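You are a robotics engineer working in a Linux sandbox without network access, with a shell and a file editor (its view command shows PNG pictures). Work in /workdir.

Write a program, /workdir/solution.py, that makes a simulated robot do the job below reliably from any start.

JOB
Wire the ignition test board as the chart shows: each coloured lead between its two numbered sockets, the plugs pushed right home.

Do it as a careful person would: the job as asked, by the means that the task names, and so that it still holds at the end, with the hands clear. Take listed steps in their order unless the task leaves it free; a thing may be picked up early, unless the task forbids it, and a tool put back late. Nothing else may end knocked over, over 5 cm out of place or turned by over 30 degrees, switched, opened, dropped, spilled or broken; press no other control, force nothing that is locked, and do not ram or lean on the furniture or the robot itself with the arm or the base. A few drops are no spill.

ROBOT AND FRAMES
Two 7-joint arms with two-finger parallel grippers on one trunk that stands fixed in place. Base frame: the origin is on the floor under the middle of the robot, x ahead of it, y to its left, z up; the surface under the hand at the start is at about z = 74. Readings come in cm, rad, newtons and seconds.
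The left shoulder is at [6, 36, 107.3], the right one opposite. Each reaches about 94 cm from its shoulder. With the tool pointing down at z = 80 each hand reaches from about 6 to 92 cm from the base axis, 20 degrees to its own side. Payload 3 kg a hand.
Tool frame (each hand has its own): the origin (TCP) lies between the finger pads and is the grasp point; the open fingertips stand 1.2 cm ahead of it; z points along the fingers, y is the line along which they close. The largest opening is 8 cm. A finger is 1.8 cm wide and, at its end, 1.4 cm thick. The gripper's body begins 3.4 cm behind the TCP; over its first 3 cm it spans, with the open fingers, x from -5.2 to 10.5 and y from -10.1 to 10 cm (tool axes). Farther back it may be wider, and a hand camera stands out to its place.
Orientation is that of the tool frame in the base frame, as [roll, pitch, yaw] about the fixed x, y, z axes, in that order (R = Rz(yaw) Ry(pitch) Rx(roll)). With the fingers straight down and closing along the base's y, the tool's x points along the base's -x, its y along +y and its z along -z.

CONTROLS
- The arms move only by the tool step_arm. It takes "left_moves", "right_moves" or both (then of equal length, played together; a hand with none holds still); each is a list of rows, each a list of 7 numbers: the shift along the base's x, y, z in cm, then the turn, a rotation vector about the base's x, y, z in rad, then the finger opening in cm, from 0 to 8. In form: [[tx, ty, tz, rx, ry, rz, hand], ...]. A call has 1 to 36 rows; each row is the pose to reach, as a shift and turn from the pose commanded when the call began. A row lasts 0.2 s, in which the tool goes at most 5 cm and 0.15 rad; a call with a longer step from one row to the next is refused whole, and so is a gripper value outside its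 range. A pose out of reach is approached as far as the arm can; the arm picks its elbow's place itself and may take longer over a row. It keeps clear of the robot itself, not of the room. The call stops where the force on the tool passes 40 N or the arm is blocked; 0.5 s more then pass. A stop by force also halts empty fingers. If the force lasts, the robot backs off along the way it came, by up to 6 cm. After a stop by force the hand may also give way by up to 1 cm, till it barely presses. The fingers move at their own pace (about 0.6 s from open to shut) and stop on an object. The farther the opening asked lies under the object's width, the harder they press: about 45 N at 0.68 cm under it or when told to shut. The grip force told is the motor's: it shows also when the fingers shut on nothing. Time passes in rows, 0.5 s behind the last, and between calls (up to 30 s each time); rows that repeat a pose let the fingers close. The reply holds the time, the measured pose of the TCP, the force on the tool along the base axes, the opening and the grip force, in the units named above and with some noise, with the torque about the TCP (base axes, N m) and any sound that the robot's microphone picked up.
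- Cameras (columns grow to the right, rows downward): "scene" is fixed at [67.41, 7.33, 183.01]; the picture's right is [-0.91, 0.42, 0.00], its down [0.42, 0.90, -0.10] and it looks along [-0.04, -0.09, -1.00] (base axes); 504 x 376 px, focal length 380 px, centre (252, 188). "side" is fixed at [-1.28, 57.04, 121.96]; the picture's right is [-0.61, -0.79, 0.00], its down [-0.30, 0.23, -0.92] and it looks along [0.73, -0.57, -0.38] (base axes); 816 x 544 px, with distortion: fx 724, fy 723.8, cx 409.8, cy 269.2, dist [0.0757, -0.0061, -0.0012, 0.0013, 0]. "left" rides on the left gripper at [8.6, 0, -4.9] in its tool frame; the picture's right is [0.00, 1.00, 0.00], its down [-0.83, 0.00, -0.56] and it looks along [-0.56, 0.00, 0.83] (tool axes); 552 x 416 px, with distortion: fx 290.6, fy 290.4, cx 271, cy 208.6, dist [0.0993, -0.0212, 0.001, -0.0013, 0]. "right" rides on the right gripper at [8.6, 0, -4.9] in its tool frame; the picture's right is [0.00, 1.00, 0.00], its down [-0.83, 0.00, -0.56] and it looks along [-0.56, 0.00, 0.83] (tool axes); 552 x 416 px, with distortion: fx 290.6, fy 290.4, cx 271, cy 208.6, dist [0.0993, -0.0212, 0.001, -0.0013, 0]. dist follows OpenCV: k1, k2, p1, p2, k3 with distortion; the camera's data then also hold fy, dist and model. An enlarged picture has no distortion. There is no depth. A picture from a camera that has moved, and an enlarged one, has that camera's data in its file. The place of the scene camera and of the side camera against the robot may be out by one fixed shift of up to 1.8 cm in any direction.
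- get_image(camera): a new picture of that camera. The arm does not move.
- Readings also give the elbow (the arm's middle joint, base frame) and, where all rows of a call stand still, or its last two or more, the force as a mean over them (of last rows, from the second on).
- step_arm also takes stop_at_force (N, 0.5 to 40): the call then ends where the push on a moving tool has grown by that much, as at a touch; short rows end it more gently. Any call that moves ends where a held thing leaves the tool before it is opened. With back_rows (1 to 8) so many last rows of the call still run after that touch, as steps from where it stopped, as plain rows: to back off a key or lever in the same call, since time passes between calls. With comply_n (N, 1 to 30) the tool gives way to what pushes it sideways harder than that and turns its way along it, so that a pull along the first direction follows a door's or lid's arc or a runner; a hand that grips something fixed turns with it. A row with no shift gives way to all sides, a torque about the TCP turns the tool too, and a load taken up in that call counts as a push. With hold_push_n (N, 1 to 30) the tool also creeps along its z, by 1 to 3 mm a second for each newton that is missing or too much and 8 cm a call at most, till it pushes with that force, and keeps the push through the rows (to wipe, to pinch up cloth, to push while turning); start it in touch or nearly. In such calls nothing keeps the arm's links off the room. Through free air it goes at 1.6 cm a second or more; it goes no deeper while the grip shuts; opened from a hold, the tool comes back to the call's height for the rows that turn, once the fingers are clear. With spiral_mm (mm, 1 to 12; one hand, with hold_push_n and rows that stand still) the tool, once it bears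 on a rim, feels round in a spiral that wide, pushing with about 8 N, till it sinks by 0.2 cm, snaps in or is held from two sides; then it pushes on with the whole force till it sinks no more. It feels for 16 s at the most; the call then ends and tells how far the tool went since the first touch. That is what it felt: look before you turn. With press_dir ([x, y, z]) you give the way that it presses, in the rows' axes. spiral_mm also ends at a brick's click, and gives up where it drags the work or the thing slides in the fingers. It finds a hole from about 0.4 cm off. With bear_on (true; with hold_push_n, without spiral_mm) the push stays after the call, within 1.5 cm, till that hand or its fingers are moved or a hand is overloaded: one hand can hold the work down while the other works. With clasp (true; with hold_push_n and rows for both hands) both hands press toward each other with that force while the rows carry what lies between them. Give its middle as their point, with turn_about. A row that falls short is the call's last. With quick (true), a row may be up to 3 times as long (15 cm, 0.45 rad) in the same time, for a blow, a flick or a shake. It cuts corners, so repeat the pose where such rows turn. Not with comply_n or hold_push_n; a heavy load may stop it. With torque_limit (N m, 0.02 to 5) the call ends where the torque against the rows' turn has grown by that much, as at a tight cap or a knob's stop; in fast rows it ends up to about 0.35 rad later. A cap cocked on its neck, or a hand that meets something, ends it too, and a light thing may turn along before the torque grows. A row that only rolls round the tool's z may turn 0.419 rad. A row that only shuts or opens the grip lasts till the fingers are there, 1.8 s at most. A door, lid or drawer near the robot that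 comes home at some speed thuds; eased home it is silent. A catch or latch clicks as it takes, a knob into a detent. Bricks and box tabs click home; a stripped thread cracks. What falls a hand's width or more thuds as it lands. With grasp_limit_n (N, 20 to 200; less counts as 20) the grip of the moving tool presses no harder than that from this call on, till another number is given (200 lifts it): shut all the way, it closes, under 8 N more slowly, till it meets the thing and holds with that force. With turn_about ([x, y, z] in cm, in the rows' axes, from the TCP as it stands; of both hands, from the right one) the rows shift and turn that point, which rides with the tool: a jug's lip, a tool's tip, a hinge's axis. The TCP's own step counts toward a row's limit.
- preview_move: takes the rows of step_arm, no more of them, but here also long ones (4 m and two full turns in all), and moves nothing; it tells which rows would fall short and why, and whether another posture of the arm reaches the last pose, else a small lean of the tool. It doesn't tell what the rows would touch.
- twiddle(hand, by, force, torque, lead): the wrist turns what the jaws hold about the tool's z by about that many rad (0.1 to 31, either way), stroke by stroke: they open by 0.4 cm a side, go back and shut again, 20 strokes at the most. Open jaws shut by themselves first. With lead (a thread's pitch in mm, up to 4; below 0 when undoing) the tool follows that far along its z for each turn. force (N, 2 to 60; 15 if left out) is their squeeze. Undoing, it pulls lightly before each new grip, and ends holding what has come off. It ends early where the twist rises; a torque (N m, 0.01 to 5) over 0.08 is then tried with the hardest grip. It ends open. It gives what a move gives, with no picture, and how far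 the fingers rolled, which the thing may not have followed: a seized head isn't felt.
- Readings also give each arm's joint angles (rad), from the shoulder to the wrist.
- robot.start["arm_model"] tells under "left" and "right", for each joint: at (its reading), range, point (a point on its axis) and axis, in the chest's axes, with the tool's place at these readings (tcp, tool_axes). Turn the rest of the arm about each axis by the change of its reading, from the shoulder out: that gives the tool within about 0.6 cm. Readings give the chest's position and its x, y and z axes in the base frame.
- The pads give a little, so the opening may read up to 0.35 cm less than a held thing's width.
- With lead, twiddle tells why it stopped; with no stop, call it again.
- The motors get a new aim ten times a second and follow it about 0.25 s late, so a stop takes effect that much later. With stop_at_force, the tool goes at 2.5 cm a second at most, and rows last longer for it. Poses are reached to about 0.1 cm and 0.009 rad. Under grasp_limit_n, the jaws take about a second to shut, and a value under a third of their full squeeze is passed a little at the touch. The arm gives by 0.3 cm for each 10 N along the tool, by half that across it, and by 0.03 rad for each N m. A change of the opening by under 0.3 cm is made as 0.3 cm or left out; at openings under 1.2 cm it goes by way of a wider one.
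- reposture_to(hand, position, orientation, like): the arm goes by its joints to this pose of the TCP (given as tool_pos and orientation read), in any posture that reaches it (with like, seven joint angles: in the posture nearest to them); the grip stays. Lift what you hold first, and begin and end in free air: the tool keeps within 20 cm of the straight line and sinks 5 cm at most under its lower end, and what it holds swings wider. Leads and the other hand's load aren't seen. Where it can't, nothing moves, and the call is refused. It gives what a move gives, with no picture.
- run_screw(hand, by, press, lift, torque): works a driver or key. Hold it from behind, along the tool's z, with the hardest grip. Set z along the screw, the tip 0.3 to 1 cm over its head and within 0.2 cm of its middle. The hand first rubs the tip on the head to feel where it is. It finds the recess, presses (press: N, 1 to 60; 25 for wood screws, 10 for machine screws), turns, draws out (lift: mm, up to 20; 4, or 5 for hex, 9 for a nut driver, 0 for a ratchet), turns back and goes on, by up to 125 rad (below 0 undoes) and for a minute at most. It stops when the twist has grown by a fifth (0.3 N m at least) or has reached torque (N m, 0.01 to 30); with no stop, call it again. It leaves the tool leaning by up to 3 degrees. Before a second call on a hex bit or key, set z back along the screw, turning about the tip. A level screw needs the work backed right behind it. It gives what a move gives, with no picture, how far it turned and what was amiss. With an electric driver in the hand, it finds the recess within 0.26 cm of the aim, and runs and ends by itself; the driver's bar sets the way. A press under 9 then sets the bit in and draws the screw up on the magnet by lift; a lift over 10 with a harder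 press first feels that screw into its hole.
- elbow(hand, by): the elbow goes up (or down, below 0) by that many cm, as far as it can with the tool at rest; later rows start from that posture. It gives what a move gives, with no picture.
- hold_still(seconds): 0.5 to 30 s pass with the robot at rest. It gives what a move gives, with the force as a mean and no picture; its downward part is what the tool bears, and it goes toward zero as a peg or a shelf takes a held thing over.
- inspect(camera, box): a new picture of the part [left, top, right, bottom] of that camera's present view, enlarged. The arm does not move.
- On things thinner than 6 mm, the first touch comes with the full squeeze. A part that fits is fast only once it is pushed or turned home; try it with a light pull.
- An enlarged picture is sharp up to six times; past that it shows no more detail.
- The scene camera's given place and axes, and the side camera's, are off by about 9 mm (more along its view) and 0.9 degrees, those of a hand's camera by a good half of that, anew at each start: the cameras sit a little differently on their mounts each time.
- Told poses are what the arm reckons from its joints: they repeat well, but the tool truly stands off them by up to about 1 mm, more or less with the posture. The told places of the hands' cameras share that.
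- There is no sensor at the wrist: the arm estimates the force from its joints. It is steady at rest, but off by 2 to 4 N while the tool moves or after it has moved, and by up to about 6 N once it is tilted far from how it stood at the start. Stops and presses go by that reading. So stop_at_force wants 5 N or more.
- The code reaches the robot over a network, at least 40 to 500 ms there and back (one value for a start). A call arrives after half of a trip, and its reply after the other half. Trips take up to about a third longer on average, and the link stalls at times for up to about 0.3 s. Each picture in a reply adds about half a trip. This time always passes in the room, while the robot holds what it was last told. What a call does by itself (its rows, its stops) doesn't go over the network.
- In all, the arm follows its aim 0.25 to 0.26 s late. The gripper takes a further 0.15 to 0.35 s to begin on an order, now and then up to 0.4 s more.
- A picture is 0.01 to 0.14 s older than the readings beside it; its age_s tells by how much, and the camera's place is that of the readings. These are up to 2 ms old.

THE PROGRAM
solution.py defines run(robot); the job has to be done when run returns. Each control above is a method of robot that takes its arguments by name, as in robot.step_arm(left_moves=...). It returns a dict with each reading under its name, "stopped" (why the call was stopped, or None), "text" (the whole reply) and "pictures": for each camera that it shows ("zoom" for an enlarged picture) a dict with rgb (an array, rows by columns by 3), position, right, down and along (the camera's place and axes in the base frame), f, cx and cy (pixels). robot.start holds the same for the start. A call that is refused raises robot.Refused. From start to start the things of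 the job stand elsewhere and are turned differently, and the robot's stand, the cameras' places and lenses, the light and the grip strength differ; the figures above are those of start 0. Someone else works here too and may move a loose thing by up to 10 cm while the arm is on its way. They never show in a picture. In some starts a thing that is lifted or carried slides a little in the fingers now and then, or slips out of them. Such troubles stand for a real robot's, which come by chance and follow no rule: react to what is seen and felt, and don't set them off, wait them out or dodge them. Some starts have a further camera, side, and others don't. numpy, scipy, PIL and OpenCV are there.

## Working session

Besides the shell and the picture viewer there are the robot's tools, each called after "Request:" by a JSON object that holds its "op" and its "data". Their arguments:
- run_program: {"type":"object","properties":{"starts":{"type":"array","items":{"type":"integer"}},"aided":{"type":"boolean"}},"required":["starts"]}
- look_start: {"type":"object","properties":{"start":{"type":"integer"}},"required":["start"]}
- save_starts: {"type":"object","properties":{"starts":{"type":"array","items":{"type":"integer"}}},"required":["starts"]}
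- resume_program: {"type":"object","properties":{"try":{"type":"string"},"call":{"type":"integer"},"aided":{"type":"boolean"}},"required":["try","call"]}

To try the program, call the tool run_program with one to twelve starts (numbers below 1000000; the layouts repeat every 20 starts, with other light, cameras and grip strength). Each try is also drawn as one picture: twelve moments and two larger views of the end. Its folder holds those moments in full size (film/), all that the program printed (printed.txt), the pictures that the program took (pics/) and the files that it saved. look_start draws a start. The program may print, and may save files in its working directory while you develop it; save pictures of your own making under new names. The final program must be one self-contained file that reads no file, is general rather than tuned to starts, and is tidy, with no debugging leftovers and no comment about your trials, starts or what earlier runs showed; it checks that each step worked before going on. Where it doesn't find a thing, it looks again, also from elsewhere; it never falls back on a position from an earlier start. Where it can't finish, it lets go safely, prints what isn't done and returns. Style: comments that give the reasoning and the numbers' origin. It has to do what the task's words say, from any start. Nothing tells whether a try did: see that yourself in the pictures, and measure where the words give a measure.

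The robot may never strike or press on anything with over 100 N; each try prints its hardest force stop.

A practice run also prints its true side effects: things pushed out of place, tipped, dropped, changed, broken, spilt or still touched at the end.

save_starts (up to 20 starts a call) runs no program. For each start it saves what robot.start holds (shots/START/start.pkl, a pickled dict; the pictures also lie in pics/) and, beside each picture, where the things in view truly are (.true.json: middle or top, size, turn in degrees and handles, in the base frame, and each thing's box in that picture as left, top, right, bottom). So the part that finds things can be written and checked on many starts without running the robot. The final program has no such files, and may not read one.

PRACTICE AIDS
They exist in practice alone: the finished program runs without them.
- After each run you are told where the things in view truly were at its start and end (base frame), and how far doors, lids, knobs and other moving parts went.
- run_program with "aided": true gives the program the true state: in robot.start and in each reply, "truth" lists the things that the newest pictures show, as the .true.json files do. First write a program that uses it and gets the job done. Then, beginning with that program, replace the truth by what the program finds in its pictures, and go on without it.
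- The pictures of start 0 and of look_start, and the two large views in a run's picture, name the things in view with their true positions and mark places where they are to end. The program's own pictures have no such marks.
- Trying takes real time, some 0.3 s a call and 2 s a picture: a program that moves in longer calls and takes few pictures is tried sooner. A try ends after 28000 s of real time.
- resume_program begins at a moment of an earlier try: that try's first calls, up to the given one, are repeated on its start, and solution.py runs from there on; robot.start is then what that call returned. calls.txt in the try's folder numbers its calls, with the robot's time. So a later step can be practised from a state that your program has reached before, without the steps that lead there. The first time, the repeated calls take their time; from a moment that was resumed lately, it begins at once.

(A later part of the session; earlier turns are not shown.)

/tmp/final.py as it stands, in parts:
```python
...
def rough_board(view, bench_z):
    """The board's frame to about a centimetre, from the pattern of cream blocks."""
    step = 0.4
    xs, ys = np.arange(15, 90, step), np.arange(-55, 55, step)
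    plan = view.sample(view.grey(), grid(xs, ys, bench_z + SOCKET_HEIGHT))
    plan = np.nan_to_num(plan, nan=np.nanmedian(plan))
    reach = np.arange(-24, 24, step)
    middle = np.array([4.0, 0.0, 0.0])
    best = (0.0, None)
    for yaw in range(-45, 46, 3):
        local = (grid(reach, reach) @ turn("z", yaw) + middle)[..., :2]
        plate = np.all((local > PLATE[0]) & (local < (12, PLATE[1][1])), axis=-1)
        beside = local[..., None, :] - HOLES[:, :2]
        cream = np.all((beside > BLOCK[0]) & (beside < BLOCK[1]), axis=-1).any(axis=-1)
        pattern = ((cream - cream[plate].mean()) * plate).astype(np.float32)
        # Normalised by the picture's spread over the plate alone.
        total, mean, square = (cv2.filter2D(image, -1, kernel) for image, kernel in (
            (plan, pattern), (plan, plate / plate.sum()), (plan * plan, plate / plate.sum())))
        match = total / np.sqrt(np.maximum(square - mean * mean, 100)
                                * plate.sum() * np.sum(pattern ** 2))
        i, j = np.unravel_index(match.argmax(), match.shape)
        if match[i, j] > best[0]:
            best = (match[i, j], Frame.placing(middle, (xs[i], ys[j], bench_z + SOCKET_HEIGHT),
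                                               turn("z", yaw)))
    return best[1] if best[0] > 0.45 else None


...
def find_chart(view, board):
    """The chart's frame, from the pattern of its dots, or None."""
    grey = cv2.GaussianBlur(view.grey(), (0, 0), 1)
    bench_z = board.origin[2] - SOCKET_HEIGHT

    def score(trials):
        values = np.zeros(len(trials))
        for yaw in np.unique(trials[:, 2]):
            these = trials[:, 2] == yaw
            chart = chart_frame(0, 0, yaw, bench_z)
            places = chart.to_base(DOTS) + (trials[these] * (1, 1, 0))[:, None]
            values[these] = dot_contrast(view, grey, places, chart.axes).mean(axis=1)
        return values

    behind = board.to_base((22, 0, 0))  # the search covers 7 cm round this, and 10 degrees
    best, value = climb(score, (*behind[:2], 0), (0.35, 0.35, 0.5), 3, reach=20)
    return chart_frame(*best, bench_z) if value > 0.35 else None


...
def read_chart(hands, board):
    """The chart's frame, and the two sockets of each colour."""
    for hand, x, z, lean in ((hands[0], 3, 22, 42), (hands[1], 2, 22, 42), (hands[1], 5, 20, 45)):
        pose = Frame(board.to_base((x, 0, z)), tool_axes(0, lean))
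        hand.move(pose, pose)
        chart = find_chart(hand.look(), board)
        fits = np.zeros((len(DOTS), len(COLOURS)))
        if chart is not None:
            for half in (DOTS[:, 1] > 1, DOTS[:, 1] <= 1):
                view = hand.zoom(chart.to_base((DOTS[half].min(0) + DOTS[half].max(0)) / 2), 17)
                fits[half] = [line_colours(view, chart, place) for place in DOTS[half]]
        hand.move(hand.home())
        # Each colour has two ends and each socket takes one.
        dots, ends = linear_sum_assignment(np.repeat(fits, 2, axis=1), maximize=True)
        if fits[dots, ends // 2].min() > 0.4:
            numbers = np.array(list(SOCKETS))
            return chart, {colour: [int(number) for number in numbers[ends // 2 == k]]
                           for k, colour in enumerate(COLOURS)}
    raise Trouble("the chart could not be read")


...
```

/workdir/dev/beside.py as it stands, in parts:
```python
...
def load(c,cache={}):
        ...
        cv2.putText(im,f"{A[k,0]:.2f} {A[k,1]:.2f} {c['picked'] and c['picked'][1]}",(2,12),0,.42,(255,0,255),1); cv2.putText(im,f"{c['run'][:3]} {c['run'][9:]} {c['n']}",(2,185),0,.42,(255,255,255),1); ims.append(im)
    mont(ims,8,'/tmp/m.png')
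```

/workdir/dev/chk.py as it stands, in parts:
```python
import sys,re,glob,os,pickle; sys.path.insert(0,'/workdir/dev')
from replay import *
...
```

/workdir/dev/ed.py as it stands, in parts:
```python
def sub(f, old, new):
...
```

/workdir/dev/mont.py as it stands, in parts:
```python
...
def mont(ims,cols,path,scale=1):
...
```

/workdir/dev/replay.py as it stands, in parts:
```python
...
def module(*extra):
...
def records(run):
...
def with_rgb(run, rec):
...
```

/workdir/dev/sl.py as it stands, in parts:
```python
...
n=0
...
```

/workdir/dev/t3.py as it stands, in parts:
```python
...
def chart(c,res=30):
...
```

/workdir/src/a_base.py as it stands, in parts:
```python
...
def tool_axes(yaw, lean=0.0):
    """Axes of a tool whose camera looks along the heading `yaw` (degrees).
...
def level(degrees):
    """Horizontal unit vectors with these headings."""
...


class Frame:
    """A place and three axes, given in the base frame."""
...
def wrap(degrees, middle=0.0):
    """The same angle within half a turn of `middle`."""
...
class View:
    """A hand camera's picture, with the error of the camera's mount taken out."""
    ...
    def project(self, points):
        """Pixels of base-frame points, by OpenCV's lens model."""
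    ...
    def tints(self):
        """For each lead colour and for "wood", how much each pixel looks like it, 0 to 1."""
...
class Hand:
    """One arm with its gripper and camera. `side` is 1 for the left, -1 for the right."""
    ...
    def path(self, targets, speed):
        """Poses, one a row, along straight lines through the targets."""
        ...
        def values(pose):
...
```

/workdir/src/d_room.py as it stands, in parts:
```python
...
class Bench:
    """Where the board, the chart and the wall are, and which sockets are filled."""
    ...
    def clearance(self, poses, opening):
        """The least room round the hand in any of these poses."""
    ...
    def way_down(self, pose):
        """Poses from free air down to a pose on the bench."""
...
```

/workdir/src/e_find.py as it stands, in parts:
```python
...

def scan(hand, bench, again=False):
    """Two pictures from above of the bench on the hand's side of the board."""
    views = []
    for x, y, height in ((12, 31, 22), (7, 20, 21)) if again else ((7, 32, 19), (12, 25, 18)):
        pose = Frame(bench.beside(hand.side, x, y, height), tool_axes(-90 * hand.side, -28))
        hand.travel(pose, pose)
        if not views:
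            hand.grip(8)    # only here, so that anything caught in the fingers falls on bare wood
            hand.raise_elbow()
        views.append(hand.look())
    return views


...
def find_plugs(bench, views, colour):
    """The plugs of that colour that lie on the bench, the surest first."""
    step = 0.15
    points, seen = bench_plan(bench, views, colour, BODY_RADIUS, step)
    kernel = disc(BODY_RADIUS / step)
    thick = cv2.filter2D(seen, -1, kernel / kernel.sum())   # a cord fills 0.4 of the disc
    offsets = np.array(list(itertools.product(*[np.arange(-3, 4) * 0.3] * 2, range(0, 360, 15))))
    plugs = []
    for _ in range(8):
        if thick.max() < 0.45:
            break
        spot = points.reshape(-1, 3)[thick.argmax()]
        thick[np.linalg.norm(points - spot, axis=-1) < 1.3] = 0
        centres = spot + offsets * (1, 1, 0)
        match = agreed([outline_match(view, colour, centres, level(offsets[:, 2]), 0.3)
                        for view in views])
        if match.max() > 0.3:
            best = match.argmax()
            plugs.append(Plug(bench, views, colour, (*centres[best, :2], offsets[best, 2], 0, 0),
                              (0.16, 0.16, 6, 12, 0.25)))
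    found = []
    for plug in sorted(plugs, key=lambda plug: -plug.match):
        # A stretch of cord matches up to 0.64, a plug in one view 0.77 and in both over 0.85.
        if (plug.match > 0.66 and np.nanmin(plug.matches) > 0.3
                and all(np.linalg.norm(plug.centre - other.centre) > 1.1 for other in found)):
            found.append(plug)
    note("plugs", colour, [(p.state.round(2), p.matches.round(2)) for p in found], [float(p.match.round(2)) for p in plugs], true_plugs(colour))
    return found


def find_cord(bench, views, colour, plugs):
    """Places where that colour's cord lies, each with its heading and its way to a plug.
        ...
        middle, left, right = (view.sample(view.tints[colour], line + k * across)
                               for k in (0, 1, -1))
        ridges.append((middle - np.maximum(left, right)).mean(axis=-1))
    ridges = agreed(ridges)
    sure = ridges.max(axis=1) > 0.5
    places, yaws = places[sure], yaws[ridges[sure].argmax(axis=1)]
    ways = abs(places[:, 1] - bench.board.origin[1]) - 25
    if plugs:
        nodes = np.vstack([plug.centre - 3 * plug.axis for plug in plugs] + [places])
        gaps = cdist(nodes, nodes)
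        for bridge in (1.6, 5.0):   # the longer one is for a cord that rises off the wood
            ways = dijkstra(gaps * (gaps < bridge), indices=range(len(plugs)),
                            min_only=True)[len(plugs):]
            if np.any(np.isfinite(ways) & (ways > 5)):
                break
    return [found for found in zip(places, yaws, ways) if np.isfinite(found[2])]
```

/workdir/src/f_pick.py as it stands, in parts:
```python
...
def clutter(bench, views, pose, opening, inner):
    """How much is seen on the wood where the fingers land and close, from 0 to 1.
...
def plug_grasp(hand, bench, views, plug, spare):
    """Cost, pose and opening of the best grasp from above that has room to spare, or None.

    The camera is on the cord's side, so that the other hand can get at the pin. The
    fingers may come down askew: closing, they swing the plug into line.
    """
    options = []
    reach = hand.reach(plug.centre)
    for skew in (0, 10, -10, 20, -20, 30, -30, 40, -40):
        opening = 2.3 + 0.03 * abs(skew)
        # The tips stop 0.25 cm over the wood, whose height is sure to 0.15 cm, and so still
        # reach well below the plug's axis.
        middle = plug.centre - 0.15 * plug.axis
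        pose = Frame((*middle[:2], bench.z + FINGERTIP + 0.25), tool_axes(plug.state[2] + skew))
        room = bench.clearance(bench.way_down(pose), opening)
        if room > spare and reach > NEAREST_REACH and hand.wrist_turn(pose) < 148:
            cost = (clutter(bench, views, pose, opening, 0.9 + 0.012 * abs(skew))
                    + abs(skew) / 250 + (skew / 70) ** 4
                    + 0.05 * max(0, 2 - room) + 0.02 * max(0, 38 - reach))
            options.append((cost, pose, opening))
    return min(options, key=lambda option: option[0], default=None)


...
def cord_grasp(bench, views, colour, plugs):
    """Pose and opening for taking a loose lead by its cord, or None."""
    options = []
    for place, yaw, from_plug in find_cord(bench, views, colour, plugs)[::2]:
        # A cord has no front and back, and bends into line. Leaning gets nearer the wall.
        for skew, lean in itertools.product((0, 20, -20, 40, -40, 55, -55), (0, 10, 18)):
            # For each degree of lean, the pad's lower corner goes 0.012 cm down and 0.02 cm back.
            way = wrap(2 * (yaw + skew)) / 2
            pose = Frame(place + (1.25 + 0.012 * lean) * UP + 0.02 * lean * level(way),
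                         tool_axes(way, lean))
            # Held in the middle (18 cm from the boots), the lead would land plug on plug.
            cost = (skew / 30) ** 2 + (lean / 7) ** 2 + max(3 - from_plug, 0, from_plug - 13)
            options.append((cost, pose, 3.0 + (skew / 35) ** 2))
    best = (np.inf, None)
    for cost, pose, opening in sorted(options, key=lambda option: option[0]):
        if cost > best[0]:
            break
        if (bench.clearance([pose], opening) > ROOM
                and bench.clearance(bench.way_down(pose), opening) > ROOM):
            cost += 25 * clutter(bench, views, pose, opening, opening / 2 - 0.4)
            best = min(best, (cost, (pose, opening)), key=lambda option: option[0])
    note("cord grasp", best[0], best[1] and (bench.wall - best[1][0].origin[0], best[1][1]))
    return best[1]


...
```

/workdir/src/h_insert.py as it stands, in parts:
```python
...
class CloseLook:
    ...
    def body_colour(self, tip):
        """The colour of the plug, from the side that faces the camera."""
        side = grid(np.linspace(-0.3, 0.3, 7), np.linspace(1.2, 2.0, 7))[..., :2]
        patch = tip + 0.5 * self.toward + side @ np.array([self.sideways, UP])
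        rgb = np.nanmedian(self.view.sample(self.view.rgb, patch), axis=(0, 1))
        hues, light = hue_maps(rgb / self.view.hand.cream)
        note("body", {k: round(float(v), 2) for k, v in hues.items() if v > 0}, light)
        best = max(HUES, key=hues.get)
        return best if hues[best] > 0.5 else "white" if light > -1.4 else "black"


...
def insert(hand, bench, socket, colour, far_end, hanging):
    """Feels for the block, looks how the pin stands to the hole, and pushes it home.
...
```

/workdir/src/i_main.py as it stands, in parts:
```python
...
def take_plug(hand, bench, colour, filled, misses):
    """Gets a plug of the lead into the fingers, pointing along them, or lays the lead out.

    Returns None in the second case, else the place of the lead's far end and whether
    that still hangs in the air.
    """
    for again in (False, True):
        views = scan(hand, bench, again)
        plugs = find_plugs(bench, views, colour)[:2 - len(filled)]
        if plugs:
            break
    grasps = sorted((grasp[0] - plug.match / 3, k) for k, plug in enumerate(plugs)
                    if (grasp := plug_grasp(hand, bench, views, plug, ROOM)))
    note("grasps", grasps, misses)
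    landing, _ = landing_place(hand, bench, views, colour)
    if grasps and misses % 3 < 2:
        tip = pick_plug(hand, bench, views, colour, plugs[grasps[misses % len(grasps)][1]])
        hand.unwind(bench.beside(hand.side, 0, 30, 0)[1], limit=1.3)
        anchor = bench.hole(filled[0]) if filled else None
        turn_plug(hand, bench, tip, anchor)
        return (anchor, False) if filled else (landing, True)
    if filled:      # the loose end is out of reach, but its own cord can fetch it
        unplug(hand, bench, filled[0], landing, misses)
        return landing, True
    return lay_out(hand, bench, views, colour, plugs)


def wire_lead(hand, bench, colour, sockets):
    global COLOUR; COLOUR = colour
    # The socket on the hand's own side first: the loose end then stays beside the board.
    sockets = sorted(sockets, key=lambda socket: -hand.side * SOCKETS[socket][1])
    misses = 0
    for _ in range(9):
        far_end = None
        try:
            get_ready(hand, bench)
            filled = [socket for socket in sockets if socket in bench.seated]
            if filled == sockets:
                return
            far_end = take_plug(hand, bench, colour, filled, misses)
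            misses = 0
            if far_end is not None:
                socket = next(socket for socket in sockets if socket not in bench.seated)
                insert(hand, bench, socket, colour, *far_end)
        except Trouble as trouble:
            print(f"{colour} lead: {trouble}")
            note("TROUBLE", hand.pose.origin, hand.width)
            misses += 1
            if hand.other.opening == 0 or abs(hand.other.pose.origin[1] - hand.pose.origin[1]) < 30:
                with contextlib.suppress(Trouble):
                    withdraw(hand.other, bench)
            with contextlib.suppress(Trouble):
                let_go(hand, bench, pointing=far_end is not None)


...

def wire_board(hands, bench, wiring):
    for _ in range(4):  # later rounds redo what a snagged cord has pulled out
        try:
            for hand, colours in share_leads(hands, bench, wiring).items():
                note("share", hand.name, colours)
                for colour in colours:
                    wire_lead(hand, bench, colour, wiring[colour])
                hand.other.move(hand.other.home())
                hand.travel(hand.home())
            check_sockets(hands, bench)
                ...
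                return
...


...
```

```bash
cd /workdir; rm -rf dev/src_029; cp -r src dev/src_029; grep -E "lead:|CAUGHT|heard: (pop|thud|c)|come out|Not done|All twelve|REACH|UNFOLD|push False|CRASH|Trace" runs/029_*/my.txt | cut -c10-170; python3 - <<'E'
import glob,re,numpy as np
P=[]
for d in sorted(glob.glob('/workdir/runs/029_*')):
    for l in open(d+'/my.txt'):
        m=re.match(r'\[(\d+) \d+s\] push (\w+) (\S+) \[.*?\] (\S+) (\S+)',l)
        if m and m[2]=='True': P.append((float(m[3]),float(m[4]),float(m[5])))
        if m and m[2]=='True' and (float(m[3])<.89): print(d[-9:],l[:90].strip())
P=np.array(P); print(len(P),np.percentile(P,[0,1,5,50,95],axis=0))
E
python3 dev/chk.py 029 2>&1 | head -5
```

```text
start4000/my.txt:[291 567s] CAUGHT [61.385  2.096 91.94 ]
start4000/my.txt:All twelve plugs are home.
start4001/my.txt:All twelve plugs are home.
start4007/my.txt:All twelve plugs are home.
start4008/my.txt:black lead: right hand: stopped in row 4 (right hand): the held thing left the tool; the commanded pose is now the measured one
start4008/my.txt:All twelve plugs are home.
start4009/my.txt:All twelve plugs are home.
start4010/my.txt:[392 767s] push False 0.12 [ 0.023 -0.041 -0.12 ] 0.14 0.551 [-3.6 -0.3  4.1] 1.14 []
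start4010/my.txt:All twelve plugs are home.
start4011/my.txt:All twelve plugs are home.
start4013/my.txt:All twelve plugs are home.
start4014/my.txt:All twelve plugs are home.
start4016/my.txt:blue lead: something was under the fingers
start4016/my.txt:white lead: the white lead cannot be got at
start4016/my.txt:white lead: the white lead cannot be got at
start4016/my.txt:All twelve plugs are home.
start4017/my.txt:All twelve plugs are home.
start4018/my.txt:All twelve plugs are home.
144 [[ 0.908   -0.115    0.453  ]
 [ 0.91     0.6203   0.49047]
 [ 0.91135  0.875    0.5529 ]
 [ 0.94     0.935    0.6225 ]
 [ 1.       0.995    0.6814 ]]
96 0
029_start4009 546 5 True 0.6737610697746277 [ nan  nan  nan 0.64 0.67 0.62]
029_start4000 567 7 True 0.8563240766525269 [0.81 0.83 0.86  nan  nan  nan]
029_start4000 567 5 True 0.8630929589271545 [ nan  nan  nan 0.82 0.62 0.86]
029_start4009 546 7 True 0.891257643699646 [0.88 0.88 0.89  nan  nan  nan]
```

View /workdir/runs/029_start4014/film.png

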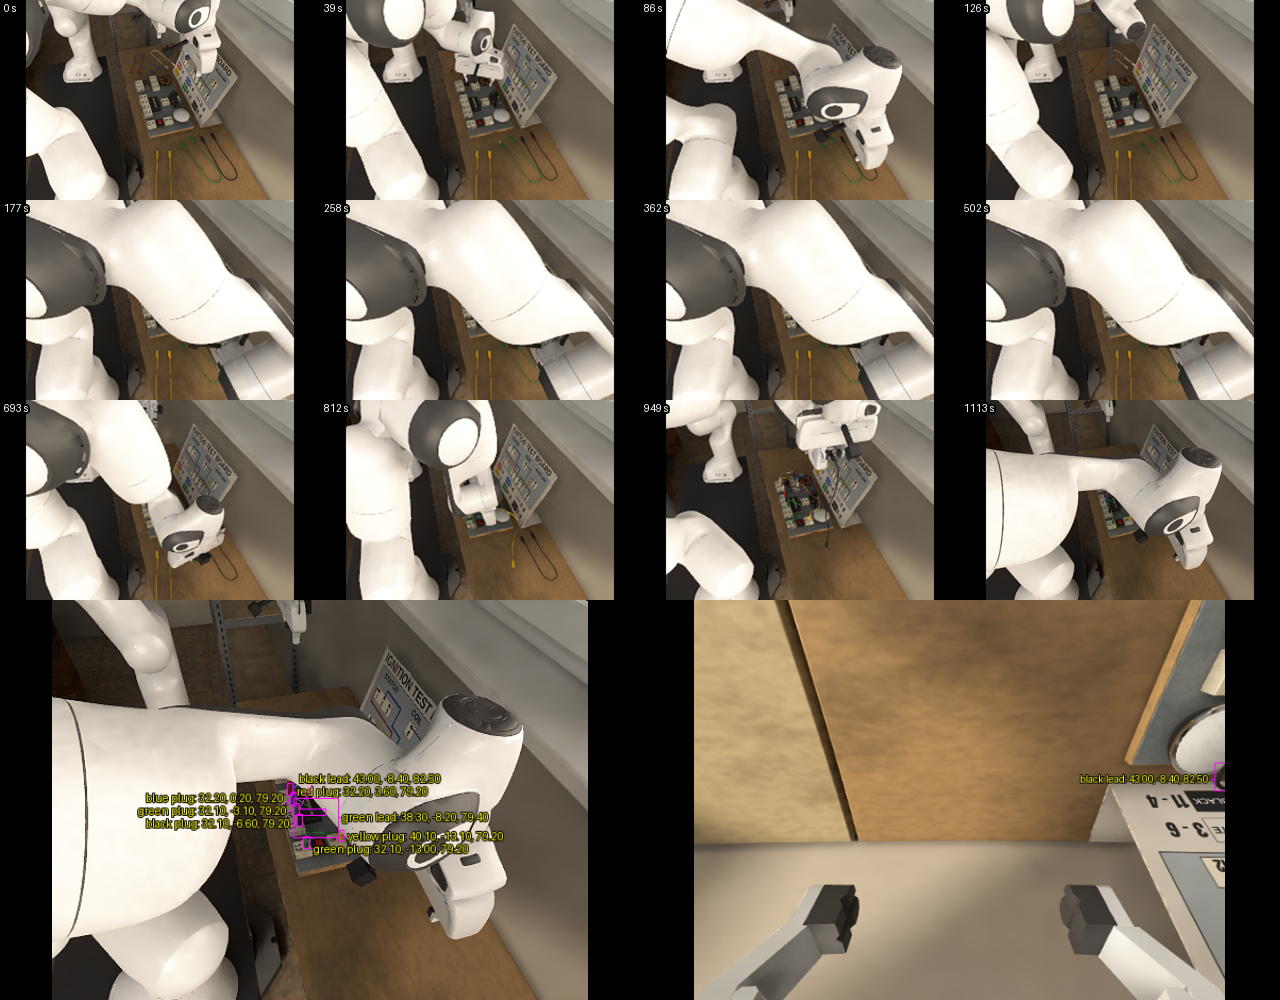

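```bash
cd /workdir && python3 dev/sl.py 029 4016 35 330 plugs grasps close picked cord TROUBLE share push | cut -c1-210; echo; python3 dev/sl.py 029 4008 440 520 plugs grasps close picked cord TROUBLE pin regripped | cut -c1-200; cat > dev/ends.py <<'E'
"""ends.py run : the final check pictures of each start (left and right half of the board)"""
import sys,glob,os,cv2,numpy as np; sys.path.insert(0,'/workdir/dev')
from mont import mont
ims=[]
for d in sorted(glob.glob(f'/workdir/runs/{sys.argv[1]}_*')):
    if len(sys.argv)>2 and d.split('start')[1] not in sys.argv[2:]: continue
    z=sorted(glob.glob(d+'/pics/*_zoom.png'),key=lambda f:int(os.path.basename(f).split('_')[0]))[-6:]
    a,b=cv2.imread(z[1]),cv2.imread(z[4])[::-1,::-1]
    h,w=a.shape[:2]; im=np.vstack([x[:,int(w*.2):int(w*.92)] for x in (a,b)])[...,::-1]
    im=cv2.resize(im,(380,int(380*im.shape[0]/im.shape[1])),interpolation=cv2.INTER_AREA); cv2.putText(im,d.split('start')[1],(3,20),0,.7,(255,0,255),2); ims.append(im)
mont(ims,min(4,len(ims)),'/tmp/m.png')
E
python3 dev/ends.py 029 4014 4016 4008 4000
```

```text
[37 68s] plugs red [([37.77,30.52,250.5,1.5,0. ],[0.97,0.99]),([42.5,28.79,256.5,0.,0. ],[0.97,0.99])] [0.98,0.98,0.98,0.98,0.98,0.58] [] 
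[37 68s] plugs blue [([50.32,26.69,285.,0.,0. ],[0.97,0.98]),([53.89,28.39,280.5,0.,0. ],[nan,0.99])] [0.79,0.98,0.79,0.98,0.94,0.79] [] 
[37 68s] plugs yellow [] [] [] 
[37 68s] plugs green [] [] [] 
[37 68s] plugs white [([66.85,28.25,266.25,4.5,0. ],[0.99,1. ]),([61.66,28.92,262.5,0.,0. ],[nan,1.])] [0.99,0.99,0.8,0.8,0.55,0.59,0.54,0.52] [] 
[37 68s] plugs black [] [] [] 
[43 80s] plugs red [] [] [] 
[43 80s] plugs blue [] [] [] 
[43 80s] plugs yellow [([33.8,-25.72,81.,4.5,0. ],[0.93,0.96]),([38.97,-26.69,75.75,-19.5,0.03],[0.88,0.94])] [0.94,0.9,0.94,0.91,0.47,0.52,0.57,0.48] [] 
[43 80s] plugs green [([50.3,-26.88,87.,0.,0. ],[0.99,0.99]),([45.08,-26.64,87.75,0.,0. ],[0.98,0.99])] [0.99,0.98,0.98,0.99,0.65,0.57,0.48,0.56] [] 
[43 80s] plugs white [] [0.56,0.56,0.47] [] 
[43 80s] plugs black [([58.42,-22.96,89.25,0.,0. ],[nan,0.96]),([53.22,-22.97,89.25,0.,0. ],[nan,0.93])] [0.78,0.76,0.76,0.78,0.58,0.59] [] 
[43 80s] share left ['red','blue','white'] 
[50 93s] plugs red [([37.75,30.5,250.5,0.,0. ],[0.97,0.99]),([42.5,28.79,256.5,0.,0. ],[0.97,0.99])] [0.98,0.98,0.98,0.74,0.98,0.58,0.57] [] 
[50 93s] grasps [((-0.31),1),((-0.21),0)] 0 
[52 97s] close [42.47 28.79 256.12 0. 0. ] [0.96 0.98 0.99 ] [42.47 28.79 74.63] [] 
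[56 103s] picked 0.01 1.04 [42.51 29. 75.51] [-0.1 1.6 0.8] 
[80 153s] push True 0.92 [-0.01 0.01 -0.92 ] 0.90 0.63 [0.2 0.5 2.7] 1.12 [] 
[90 172s] plugs red [([43.14,38.37,116.25,1.5,0. ],[0.99,0.99])] [0.99,0.99,0.57,0.55] [] 
[90 172s] grasps [((-0.08),0)] 0 
[93 181s] close [43.17 38.35 115.87 4.5 0.03] [0.98 0.98 0.99] [43.17 38.35 74.77] [] 
[97 187s] picked 0.20 1.04 [43.4 38.27 75.55] [-0.3 1. 4.9] 
[120 237s] push True 0.95 [0.01 -0.05 -0.95 ] 0.92 0.66 [0.7 0.6 2.8] 1.09 [] 
[129 254s] plugs blue [([55.71,29.01,336.,0.,0. ],[nan,0.99]),([53.57,26.9,308.25,0.,0. ],[nan,0.98])] [0.79,0.79,0.79,0.79,0.59,0.59,0.78,0.58] [] 
[129 254s] grasps [((-0.12),0),((-0.06),1)] 0 
[131 259s] close [55.72 28.99 335.62 1. 0. ] [nan 0.98 1. ] [55.72 28.99 74.65] [] 
blue lead: something was under the fingers 
[140 273s] TROUBLE [55.6 29.12 75.56] 5.29 
[146 283s] plugs blue [([57.74,28.51,345.75,0.,0. ],[nan,0.99]),([57.5,24.4,319.5,0.,0. ],[nan,0.96])] [0.79,0.78,0.79,0.78,0.78,0.55,0.63,0.59] [] 
[146 283s] grasps [((-0.19),0)] 1 
[148 289s] close [57.75 28.49 345.37 2. 0. ] [nan 0.98 1. ] [57.75 28.49 74.68] [] 
[152 295s] picked 0.05 1.04 [57.6 28.53 75.5 ] [-0.7 0.5 1.7] 
[177 347s] push True 0.94 [-0.01 0.00 -0.94 ] 0.93 0.61 [-1. 1.3 3.4] 1.09 [] 
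[186 366s] plugs blue [([46.51,39.21,97.5,0.,0. ],[0.99,0.99])] [0.99,0.99] [] 
[186 366s] grasps [((-0.32),0)] 0 
[189 374s] close [46.52 39.21 97.5 4. 0. ] [0.98 0.98 0.99] [46.52 39.21 74.72] [] 
[193 380s] picked -0.00 1.04 [46.55 39.14 75.51] [-0.6 0.6 1.5] 
[221 433s] push True 0.95 [-0.02 -0.06 -0.95 ] 0.87 0.59 [-1. 0.7 4.4] 1.09 [] 
[231 453s] plugs white [([66.84,28.27,257.25,-6.,0. ],[0.99,0.99]),([61.45,29.09,279.75,24.,0. ],[nan,0.97])] [0.99,0.78,0.78,0.99,0.59,0.61,0.61,0.55] [] 
[231 453s] grasps [] 0 
[231 453s] cord grasp inf None 
white lead: the white lead cannot be got at 
[231 453s] TROUBLE [47.83 27.31 92.03] 8.01 
[237 460s] plugs white [([66.9,28.27,263.25,0.,0. ],[nan,1.]),([61.45,29.05,276.75,21.,0. ],[nan,0.99])] [0.65,0.79,0.8,0.8,0.63,0.6,0.61,0.55] [] 
[237 460s] grasps [] 1 
[237 460s] cord grasp inf None 
white lead: the white lead cannot be got at 
[237 460s] TROUBLE [47.84 27.18 92.05] 8.01 
[243 469s] plugs white [([66.92,28.25,263.25,0.,0. ],[nan,1.]),([61.56,28.98,271.5,12.,0. ],[nan,0.99])] [0.7,0.8,0.8,0.8,0.64,0.66,0.6,0.56] [] 
[243 469s] grasps [] 2 
[243 469s] cord grasp 5.63 ((6.21),5.46) 
[249 488s] cord [62.98 38.21 75.60] ((20.0),(9.99)) 75.39 0.22 [-0.8 1.9 0.5] 
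[258 507s] plugs white [([45.51,24.78,336.75,-1.5,0.03],[0.93,0.97])] [0.95,0.95] [] 
[258 507s] grasps [((-0.10),0)] 0 
[260 510s] close [45.52 24.80 334.5 5.5 0.01] [0.92 0.96 0.98] [45.52 24.80 74.77] [] 
[264 516s] picked 0.15 1.04 [45.41 24.84 75.44] [-1.4 0.4 2.8] 
[287 565s] push True 0.94 [0.00 0.00 -0.94 ] 0.95 0.56 [-0.5 0. 3.1] 1.09 [] 
[297 583s] plugs white [([45.86,37.59,108.75,0.,0. ],[0.99,0.98])] [0.99,0.98,0.63] [] 
[297 583s] grasps [((-0.28),0)] 0 
[300 592s] close [45.87 37.60 108. 5. 0.01] [0.98 0.98 0.97] [45.87 37.60 74.76] [] 
[304 598s] picked 0.03 1.04 [46. 37.45 75.49] [-0.4 1. 1.8] 
[326 644s] push True 0.94 [0.08 0.01 -0.94 ] 0.89 0.62 [-1.3 2.4 4. ] 1.09 [] 

[442 887s] plugs black [([55.85,-39.38,78.75,0.,0. ],[nan,0.93]),([50.91,-38.24,84.75,0.,0. ],[nan,0.92])] [0.76,0.76,0.76,0.76,0.58] [] 
[442 887s] grasps [((-0.18),1)] 0 
[444 890s] close [50.86 -38.23 84.75 5. 0. ] [nan 0.89 0.98] [50.86 -38.23 74.69] [] 
[448 896s] picked 0.06 1.04 [50.86 -38.39 75.31] [-0.2 -0.6 -0.7] 
black lead: right hand: stopped in row 4 (right hand): the held thing left the tool; the commanded pose is now the measured one 
[450 899s] TROUBLE [42. -38.45 96.52] 0.0 
[457 907s] plugs black [([46.,-35.68,66.,10.5,0. ],[0.91,0.89]),([55.72,-39.09,43.5,0.,0. ],[nan,0.92])] [0.76,0.9,0.76,0.9,0.62,0.76] [] 
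[457 907s] grasps [] 1 
[457 907s] cord grasp -0.02 ((24.00),3.0) 
[463 917s] cord [40.30 -49.81 75.43] ((75.00),(0.0)) 75.31 0.22 [0.7 1.5 -0.8] 
[472 936s] plugs black [([48.24,-44.76,83.25,1.5,0. ],[0.9,0.91]),([43.08,-41.62,87.,0.,0. ],[0.88,0.92])] [0.91,0.9,0.9,0.56,0.91,0.9] [] 
[472 936s] grasps [((-0.30),0),((-0.29),1)] 0 
[474 939s] close [48.21 -44.75 82.5 4.5 0. ] [0.89 0.91 0.99] [48.21 -44.75 74.68] [] 
[478 945s] picked -0.00 1.04 [48.23 -44.92 75.38] [-1.6 0.2 -0.5] 
[484 956s] pin 0.4 [0. -1.2 4. ] [-1.2 0.4 -4.1] 1.04 
[489 966s] regripped 1.08 [-0.6 -1.7 5. ] [0.8 -2.2 1.3] 0.05 
[513 1016s] plugs black [([36.5,-40.73,300.75,-1.5,0. ],[0.91,0.92])] [0.91,0.91] [] 
[513 1016s] grasps [((-0.16),0)] 0 
[515 1022s] close [36.43 -40.80 298.87 0.5 0. ] [0.78 0.87 0.66] [36.43 -40.80 74.59] [] 
[519 1028s] picked 0.14 1.04 [36.36 -40.73 75.41] [-0.8 -0.1 -1. ] 
```

View /tmp/m.png

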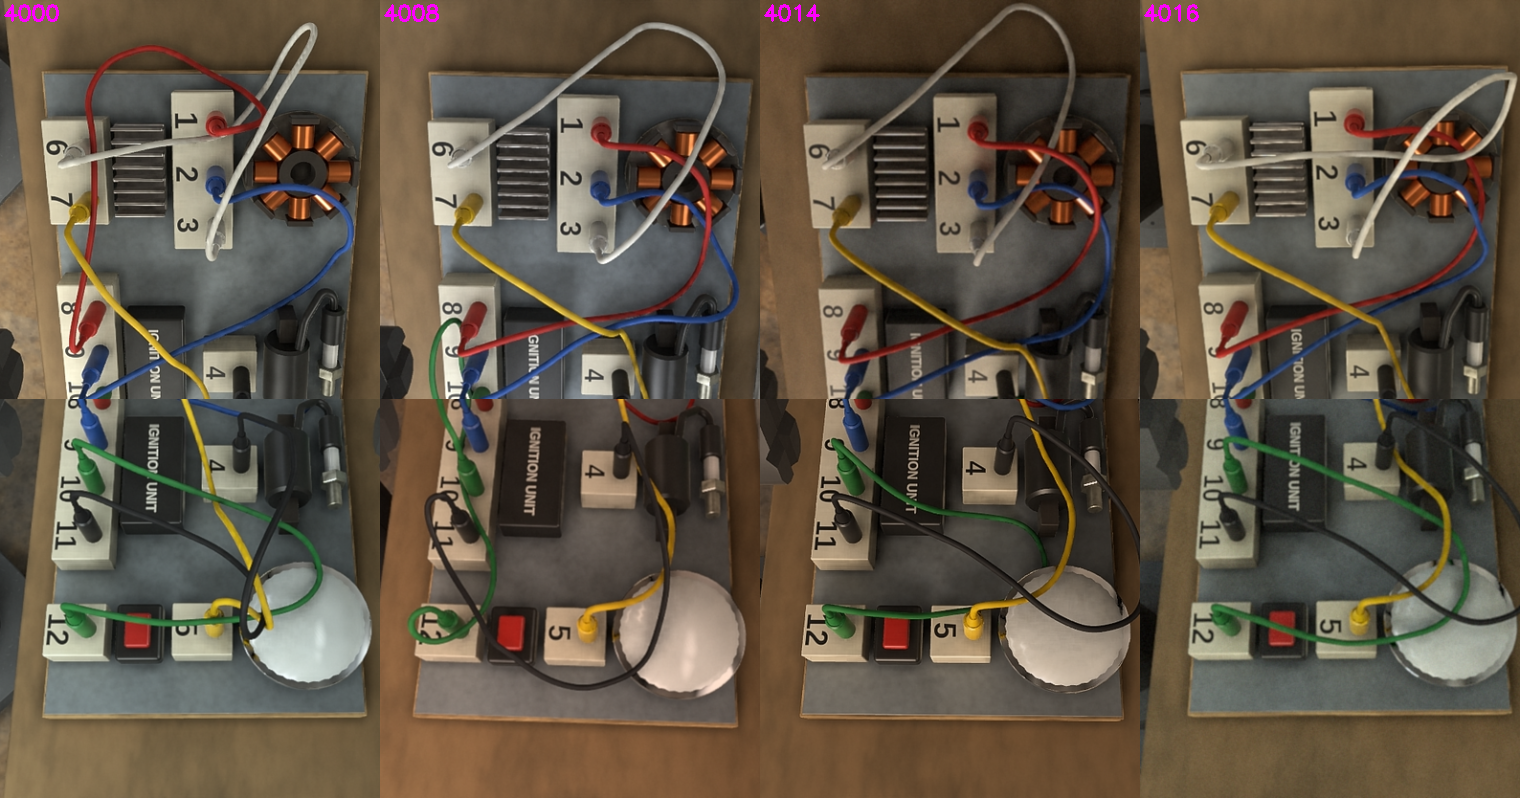

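```bash
cd /workdir && grep -n "get_image" runs/029_start4016/calls.txt | awk -F'[: ]' '$2>222 && $2<260 {printf "%s ", $2}'; cat > dev/cordv.py <<'E'
"""cordv.py run colour callA callB : cord places found, drawn on the views"""
import sys; sys.path.insert(0,'/workdir/dev')
from replay import *
from mont import mont
m=module()
def setup(run,calls):
    recs=records(run); o,ax,err,cream,co,cax=pickle.load(open(f'/workdir/runs/{run}/cal.pkl','rb')); views=[]
    for n in calls:
        r=recs[n]; h=r[2]['camera']; last=next(x[3] for x in recs[n::-1] if 'left_tool_pos' in x[3])
        hand=m.Hand.__new__(m.Hand); hand.name=h; hand.side=1 if h=='left' else -1; hand.shoulder=m.SHOULDER*(1,hand.side,1); hand.reading=last; hand.mount_error=np.array(err[h]); hand.cream=cream[h]
        views.append(m.View(list(with_rgb(run,r)['pictures'].values())[0],hand))
    return m.Bench(m.Frame(o,ax),m.Frame(co,cax)),views
if __name__=='__main__':
    run,col=sys.argv[1:3]; ims=[]
    for pair in sys.argv[3:]:
        bench,views=setup(run,[int(x) for x in pair.split(',')]); plugs=m.find_plugs(bench,views,col)[:2]
        cord=m.find_cord(bench,views,col,plugs); print('wall',bench.wall,len(cord)); g=m.cord_grasp(bench,views,col,plugs)
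        for v in views:
            im=v.rgb.astype(np.uint8).copy()
            for p,y,w in cord: cv2.circle(im,tuple(v.project(p).astype(int)),1,(255,0,255),-1)
            if g: cv2.circle(im,tuple(v.project(np.r_[g[0].origin[:2],bench.z]).astype(int)),6,(0,255,0),1)
            ims.append(im); ims.append((np.nan_to_num(v.tints[col])[...,None]*255*np.ones(3)).astype(np.uint8))
    mont([cv2.resize(i,None,fx=.7,fy=.7,interpolation=cv2.INTER_AREA) for i in ims],4,'/tmp/m.png')
E
python3 dev/cordv.py 029_start4016 white 229,231 235,237 241,243 | cut -c1-150
```

```text
229 231 235 237 241 243 256 258 plugs white [(array([ 66.84,  28.27, 257.25,  -6.  ,   0.  ]), array([0.99, 0.99])), (array([ 61.45,  29.09, 279.75,  24.  ,   0.  ]), array([ nan, 0.
wall 69.19162982386871 60
cord grasp inf None
plugs white [(array([ 66.9 ,  28.27, 263.25,   0.  ,   0.  ]), array([nan,  1.])), (array([ 61.45,  29.05, 276.75,  21.  ,   0.  ]), array([ nan, 0.99
wall 69.19162982386871 67
cord grasp inf None
plugs white [(array([ 66.92,  28.25, 263.25,   0.  ,   0.  ]), array([nan,  1.])), (array([ 61.56,  28.98, 271.5 ,  12.  ,   0.  ]), array([ nan, 0.99
wall 69.19162982386871 146
cord grasp 5.635 (np.float64(6.21206147584293), 5.469387755102041)
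```

View /tmp/m.png

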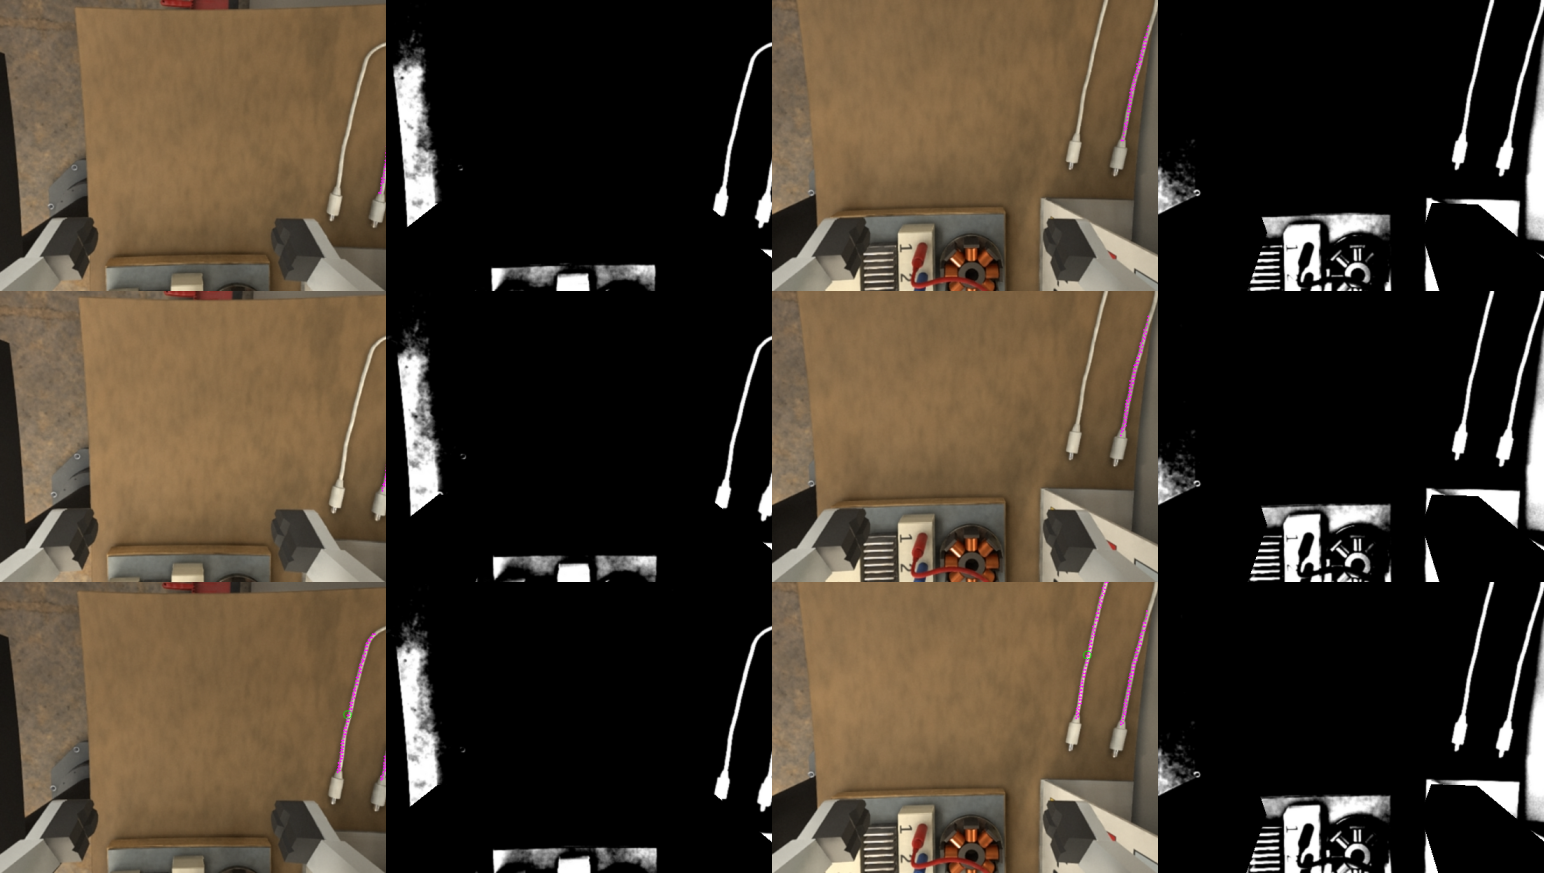

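```bash
cd /workdir && python3 - <<'E'
import sys; sys.path.insert(0,'dev')
from ed import *
f='src/e_find.py'
sub(f,"        nodes = np.vstack([plug.centre - 3 * plug.axis for plug in plugs] + [places])\n","        # In plan only, as the dip of a plug that one view alone shows is unsure.\n        nodes = np.vstack([plug.centre - 3 * plug.axis for plug in plugs] + [places])[:, :2]\n")
sub(f,'''def scan(hand, bench, again=False):
    """Two pictures from above of the bench on the hand's side of the board."""
    views = []
    for x, y, height in ((12, 31, 22), (7, 20, 21)) if again else ((7, 32, 19), (12, 25, 18)):
''','''# Two pairs of places beside the board; each pair shows that side of the bench.
SCAN_PLACES = (((7, 32, 19), (12, 25, 18)), ((12, 31, 22), (7, 20, 21)))


def scan(hand, bench, pair=0):
    """Two pictures from above of the bench on the hand's side of the board."""
    views = []
    for x, y, height in SCAN_PLACES[pair % 2]:
''')
sub('src/i_main.py','''    for again in (False, True):
        views = scan(hand, bench, again)
''','''    # Of three misses in a row, two go for a plug and one for the cord. The next three
    # look from the other places.
    for pair in (misses // 3, misses // 3 + 1):
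        views = scan(hand, bench, pair)
''')
E
python3 dev/cordv.py 029_start4016 white 229,231 235,237 | cut -c1-100
cat > /tmp/w.py <<'E'
import sys,itertools; sys.path.insert(0,'/workdir/dev')
from cordv import *
bench,views=setup('029_start4016',[229,231])
for y in (30,33,38):
  for yaw in (60,75,90,105,120):
    res=[]
    for d in np.arange(2,9,.25):
        place=np.array([bench.wall-d,y,bench.z+.2]); ok=None
        for skew,lean in itertools.product((0,20,-20,40,-40,55,-55),(0,10,18)):
            way=m.wrap(2*(yaw+skew))/2; pose=m.Frame(place+(1.25+.012*lean)*m.UP+.02*lean*m.level(way),m.tool_axes(way,lean)); op=3+(skew/35)**2
            if bench.clearance(bench.way_down(pose),op)>.5: ok=(skew,lean); break
        if ok: print(y,yaw,d,ok,end=' | '); break
  print()
print(bench.chart.origin)
E
python3 /tmp/w.py
python3 - <<'E'
import glob,re
for d in sorted(glob.glob('/workdir/runs/02[4789]_*')):
    for l in open(d+'/my.txt'):
        k=re.search(r'cord grasp (\S+) \(np.float64\((\S+)\), (\S+)\)',l)
        if k and float(k[1])>3: print(d[-13:],k[1],k[2][:4],k[3][:4])
E
```

```text
plugs white [(array([ 66.84,  28.27, 257.25,  -6.  ,   0.  ]), array([0.99, 0.99])), (array([ 61.45,
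wall 69.19162982386871 138
cord grasp 3.666 (np.float64(6.600000000000108), 5.469387755102041)
plugs white [(array([ 66.9 ,  28.27, 263.25,   0.  ,   0.  ]), array([nan,  1.])), (array([ 61.45,  
wall 69.19162982386871 149
cord grasp 3.669 (np.float64(6.600000000000108), 5.469387755102041)
30 90 7.5 (55, 18) | 30 105 7.5 (40, 18) | 30 120 8.0 (20, 18) | 
33 60 8.75 (-20, 0) | 33 75 8.0 (-40, 0) | 33 90 7.5 (55, 18) | 33 105 7.5 (40, 18) | 33 120 8.0 (20, 18) | 
38 60 4.75 (-55, 18) | 38 75 5.25 (-55, 18) | 38 90 7.5 (55, 18) | 38 105 5.25 (55, 18) | 38 120 4.75 (55, 18) | 
[57.992  1.95  74.036]
024_start1000 3.377 6.99 5.46
024_start1002 3.336 6.99 5.46
024_start1005 3.336 8.39 5.46
024_start1007 3.584 6.60 5.46
024_start1009 3.267 6.99 4.30
024_start1013 3.338 7.00 5.46
024_start1059 3.351 6.80 5.46
027_start2009 4.265 6.59 4.30
027_start2013 3.165 8.00 4.30
027_start2016 5.642 5.61 5.46
027_start2019 3.342 7.00 5.46
028_start3000 3.346 6.59 5.46
028_start3002 3.336 7.39 5.46
028_start3005 3.336 8.59 5.46
028_start3007 3.4 7.40 5.46
028_start3019 3.336 6.80 5.46
029_start4000 3.372 6.59 5.46
029_start4007 3.521 7.40 5.46
029_start4009 5.548 6.01 4.30
029_start4013 3.336 7.00 5.46
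029_start4016 5.635 6.21 5.46
```

```bash
cd /workdir && grep -h -E "\] (rough|chart) " runs/02[4789]_*/my.txt | awk '{print $3, $NF}' | sort | awk '{a[$1]=a[$1]==""?$2:a[$1]; b[$1]=$2} END{for(k in a) print k,a[k],b[k]}'; grep -h "\] fits" runs/02[4789]_*/my.txt | python3 -c "
import sys,re,numpy as np
A=np.array([[float(x) for x in re.findall(r'\d\.\d*',l.split('fits')[1])] for l in sys.stdin]); print(A.shape,np.sort(A[:,:12].min(1))[:4],np.sort(A[:,12:].max(1))[-4:])"
python3 - <<'E'
import sys; sys.path.insert(0,'dev')
from ed import *
f='src/f_pick.py'
sub(f,'''        for skew, lean in itertools.product((0, 20, -20, 40, -40, 55, -55), (0, 10, 18)):
''','''        for skew, lean in itertools.product((0, 20, -20, 40, -40, 55, -55, 66, -66), (0, 10, 18)):
''')
sub(f,'''            # Held in the middle (18 cm from the boots), the lead would land plug on plug.
            cost = (skew / 30) ** 2 + (lean / 7) ** 2 + max(3 - from_plug, 0, from_plug - 13)
''','''            # Past 55 degrees the pads barely straddle the cord, so that is the last resort.
            # Held in the middle (18 cm from the boots), the lead would land plug on plug.
            cost = ((skew / 30) ** 2 + max(0, abs(skew) - 55) + (lean / 7) ** 2
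                    + max(3 - from_plug, 0, from_plug - 13))
''')
sub(f,'''            cost = (clutter(bench, views, pose, opening, 0.9''','''            # Bare wood under the fingers counts most; then little skew, room and a stretched arm.
            cost = (clutter(bench, views, pose, opening, 0.9''')
f='src/i_main.py'
sub(f,'''def wire_lead(hand, bench, colour, sockets):
''','''def wire_lead(hand, bench, colour, sockets):
    """Plugs in both ends of a lead. Each go starts from a new look, whatever came before."""
''')
sub(f,"    for _ in range(9):\n","    for _ in range(9):  # two plugs, one laying out, and room for mishaps\n")
sub(f,'''def wire_board(hands, bench, wiring):
''','''def wire_board(hands, bench, wiring):
    """Wires all the leads, and returns only when a last look shows every plug in place."""
''')
sub(f,'''    grasps = sorted((grasp[0] - plug.match / 3, k)''','''    # The easiest grasp on the surest plug first; after a miss, the other one.
    grasps = sorted((grasp[0] - plug.match / 3, k)''')
f='src/e_find.py'
sub(f,"        if thick.max() < 0.45:\n","        if thick.max() < 0.45:  # nothing thicker than a cord is left\n")
f='src/h_insert.py'
sub(f,'''        return best if hues[best] > 0.5 else''','''        # In the fingers' shade, white is still over a quarter as bright as the blocks.
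        return best if hues[best] > 0.5 else''')
E
grep -h "\] body {} " runs/02[4789]_*/my.txt | awk '{print $NF}' | sort -n | awk '{v[NR]=$1} END{for(i=2;i<=NR;i++) if(v[i]-v[i-1]>0.15) print "gap",v[i-1],v[i]; print v[1],v[NR],NR}'; python3 dev/strip.py /tmp/final.py
```

```text
rough 0.587 0.801
chart 0.51 0.71
(48, 24) [1. 1. 1. 1.] [0.24 0.24 0.25 0.27]
  0
1815 lines
```

```bash
cd /workdir && python3 - <<'E'
import glob,re,numpy as np,collections
D=collections.defaultdict(list)
for d in sorted(glob.glob('/workdir/runs/02[4789]_*')):
    col=None
    for l in open(d+'/my.txt'):
        k=re.match(r'\[\d+ \d+s\] plugs (\w+)',l)
        if k: col=k[1]
        if '] body ' in l: D[col].append(float(l.split()[-1]))
for c in ('white','black'): print(c,len(D[c]),np.percentile(D[c],[0,2,50,98,100]))
import sys; sys.path.insert(0,'dev')
from ed import *
sub('src/b_survey.py',"    return best[1] if best[0] > 0.45 else None","    return best[1] if best[0] > 0.45 else None  # the board correlates at 0.6 to 0.8")
sub('src/c_chart.py',"if value > 0.35 else None","if value > 0.35 else None    # the dots give 0.5 to 0.7")
sub('src/c_chart.py',"        if fits[dots, ends // 2].min() > 0.4:","        if fits[dots, ends // 2].min() > 0.4:   # the right colour fits at 1, others under 0.3")
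E
python3 dev/strip.py /tmp/final.py
```

```text
white 96 [-2.56   -0.6696 -0.213   0.0794  0.254 ]
black 95 [-2.087   -2.06512 -1.772   -1.52948 -1.414  ]
1815 lines
```

```bash
cd /workdir && python3 - <<'E'
import glob,re,numpy as np,collections
D=collections.defaultdict(list)
for d in sorted(glob.glob('/workdir/runs/0[12][046789]_*/my.txt')):
    col=None
    for l in open(d):
        k=re.match(r'\[\d+ \d+s\] plugs (\w+)',l)
        if k: col=k[1]
        if '] body ' in l:
            hs=eval(re.search(r'\{.*\}',l)[0]); D[col].append((float(l.split()[-1]),hs.get(col,0),d[14:27],l.split()[0]))
print([(x[0],x[2],x[3]) for x in sorted(D['white'])[:5]]); print([(x[0],x[2],x[3]) for x in sorted(D['black'])[-5:]])
for c in ('red','blue','yellow','green'): print(c,len(D[c]),sorted(x[1] for x in D[c])[:6])
E
```

```text
[(-2.56, '027_start2015', '[421'), (-0.801, '028_start3007', '[252'), (-0.655, '029_start4007', '[172'), (-0.54, '024_start1007', '[274'), (-0.49, '024_start1006', '[275')]
[(-1.535, '024_start1003', '[393'), (-1.528, '020_start1017', '[485'), (-1.489, '027_start2015', '[661'), (-1.414, '027_start2008', '[551'), (-1.149, '020_start1012', '[602')]
red 125 [0, 1.0, 1.0, 1.0, 1.0, 1.0]
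blue 126 [1.0, 1.0, 1.0, 1.0, 1.0, 1.0]
yellow 129 [0, 0, 0, 0.11, 1.0, 1.0]
green 124 [1.0, 1.0, 1.0, 1.0, 1.0, 1.0]
```

```bash
cd /workdir && python3 - <<'E'
import sys; sys.path.insert(0,'dev')
from ed import *
sub('src/h_insert.py',"        # In the fingers' shade, white is still over a quarter as bright as the blocks.\n","        # Against the blocks, white's log brightness is over -0.8 and black's under -1.4.\n")
sub('src/h_insert.py',"if light > -1.4 else","if light > -1.1 else")
E
python3 dev/strip.py solution.py && python3 -m py_compile solution.py && rm -rf dev/src_030 && cp -r src dev/src_030 && cp solution.py dev/final_030.py && grep -n -E "note|REC|pickle|open\(" solution.py; grep -n -B3 -A3 "^    if caught\|^ *$^ *$" solution.py | head
```

```text
1815 lines
```

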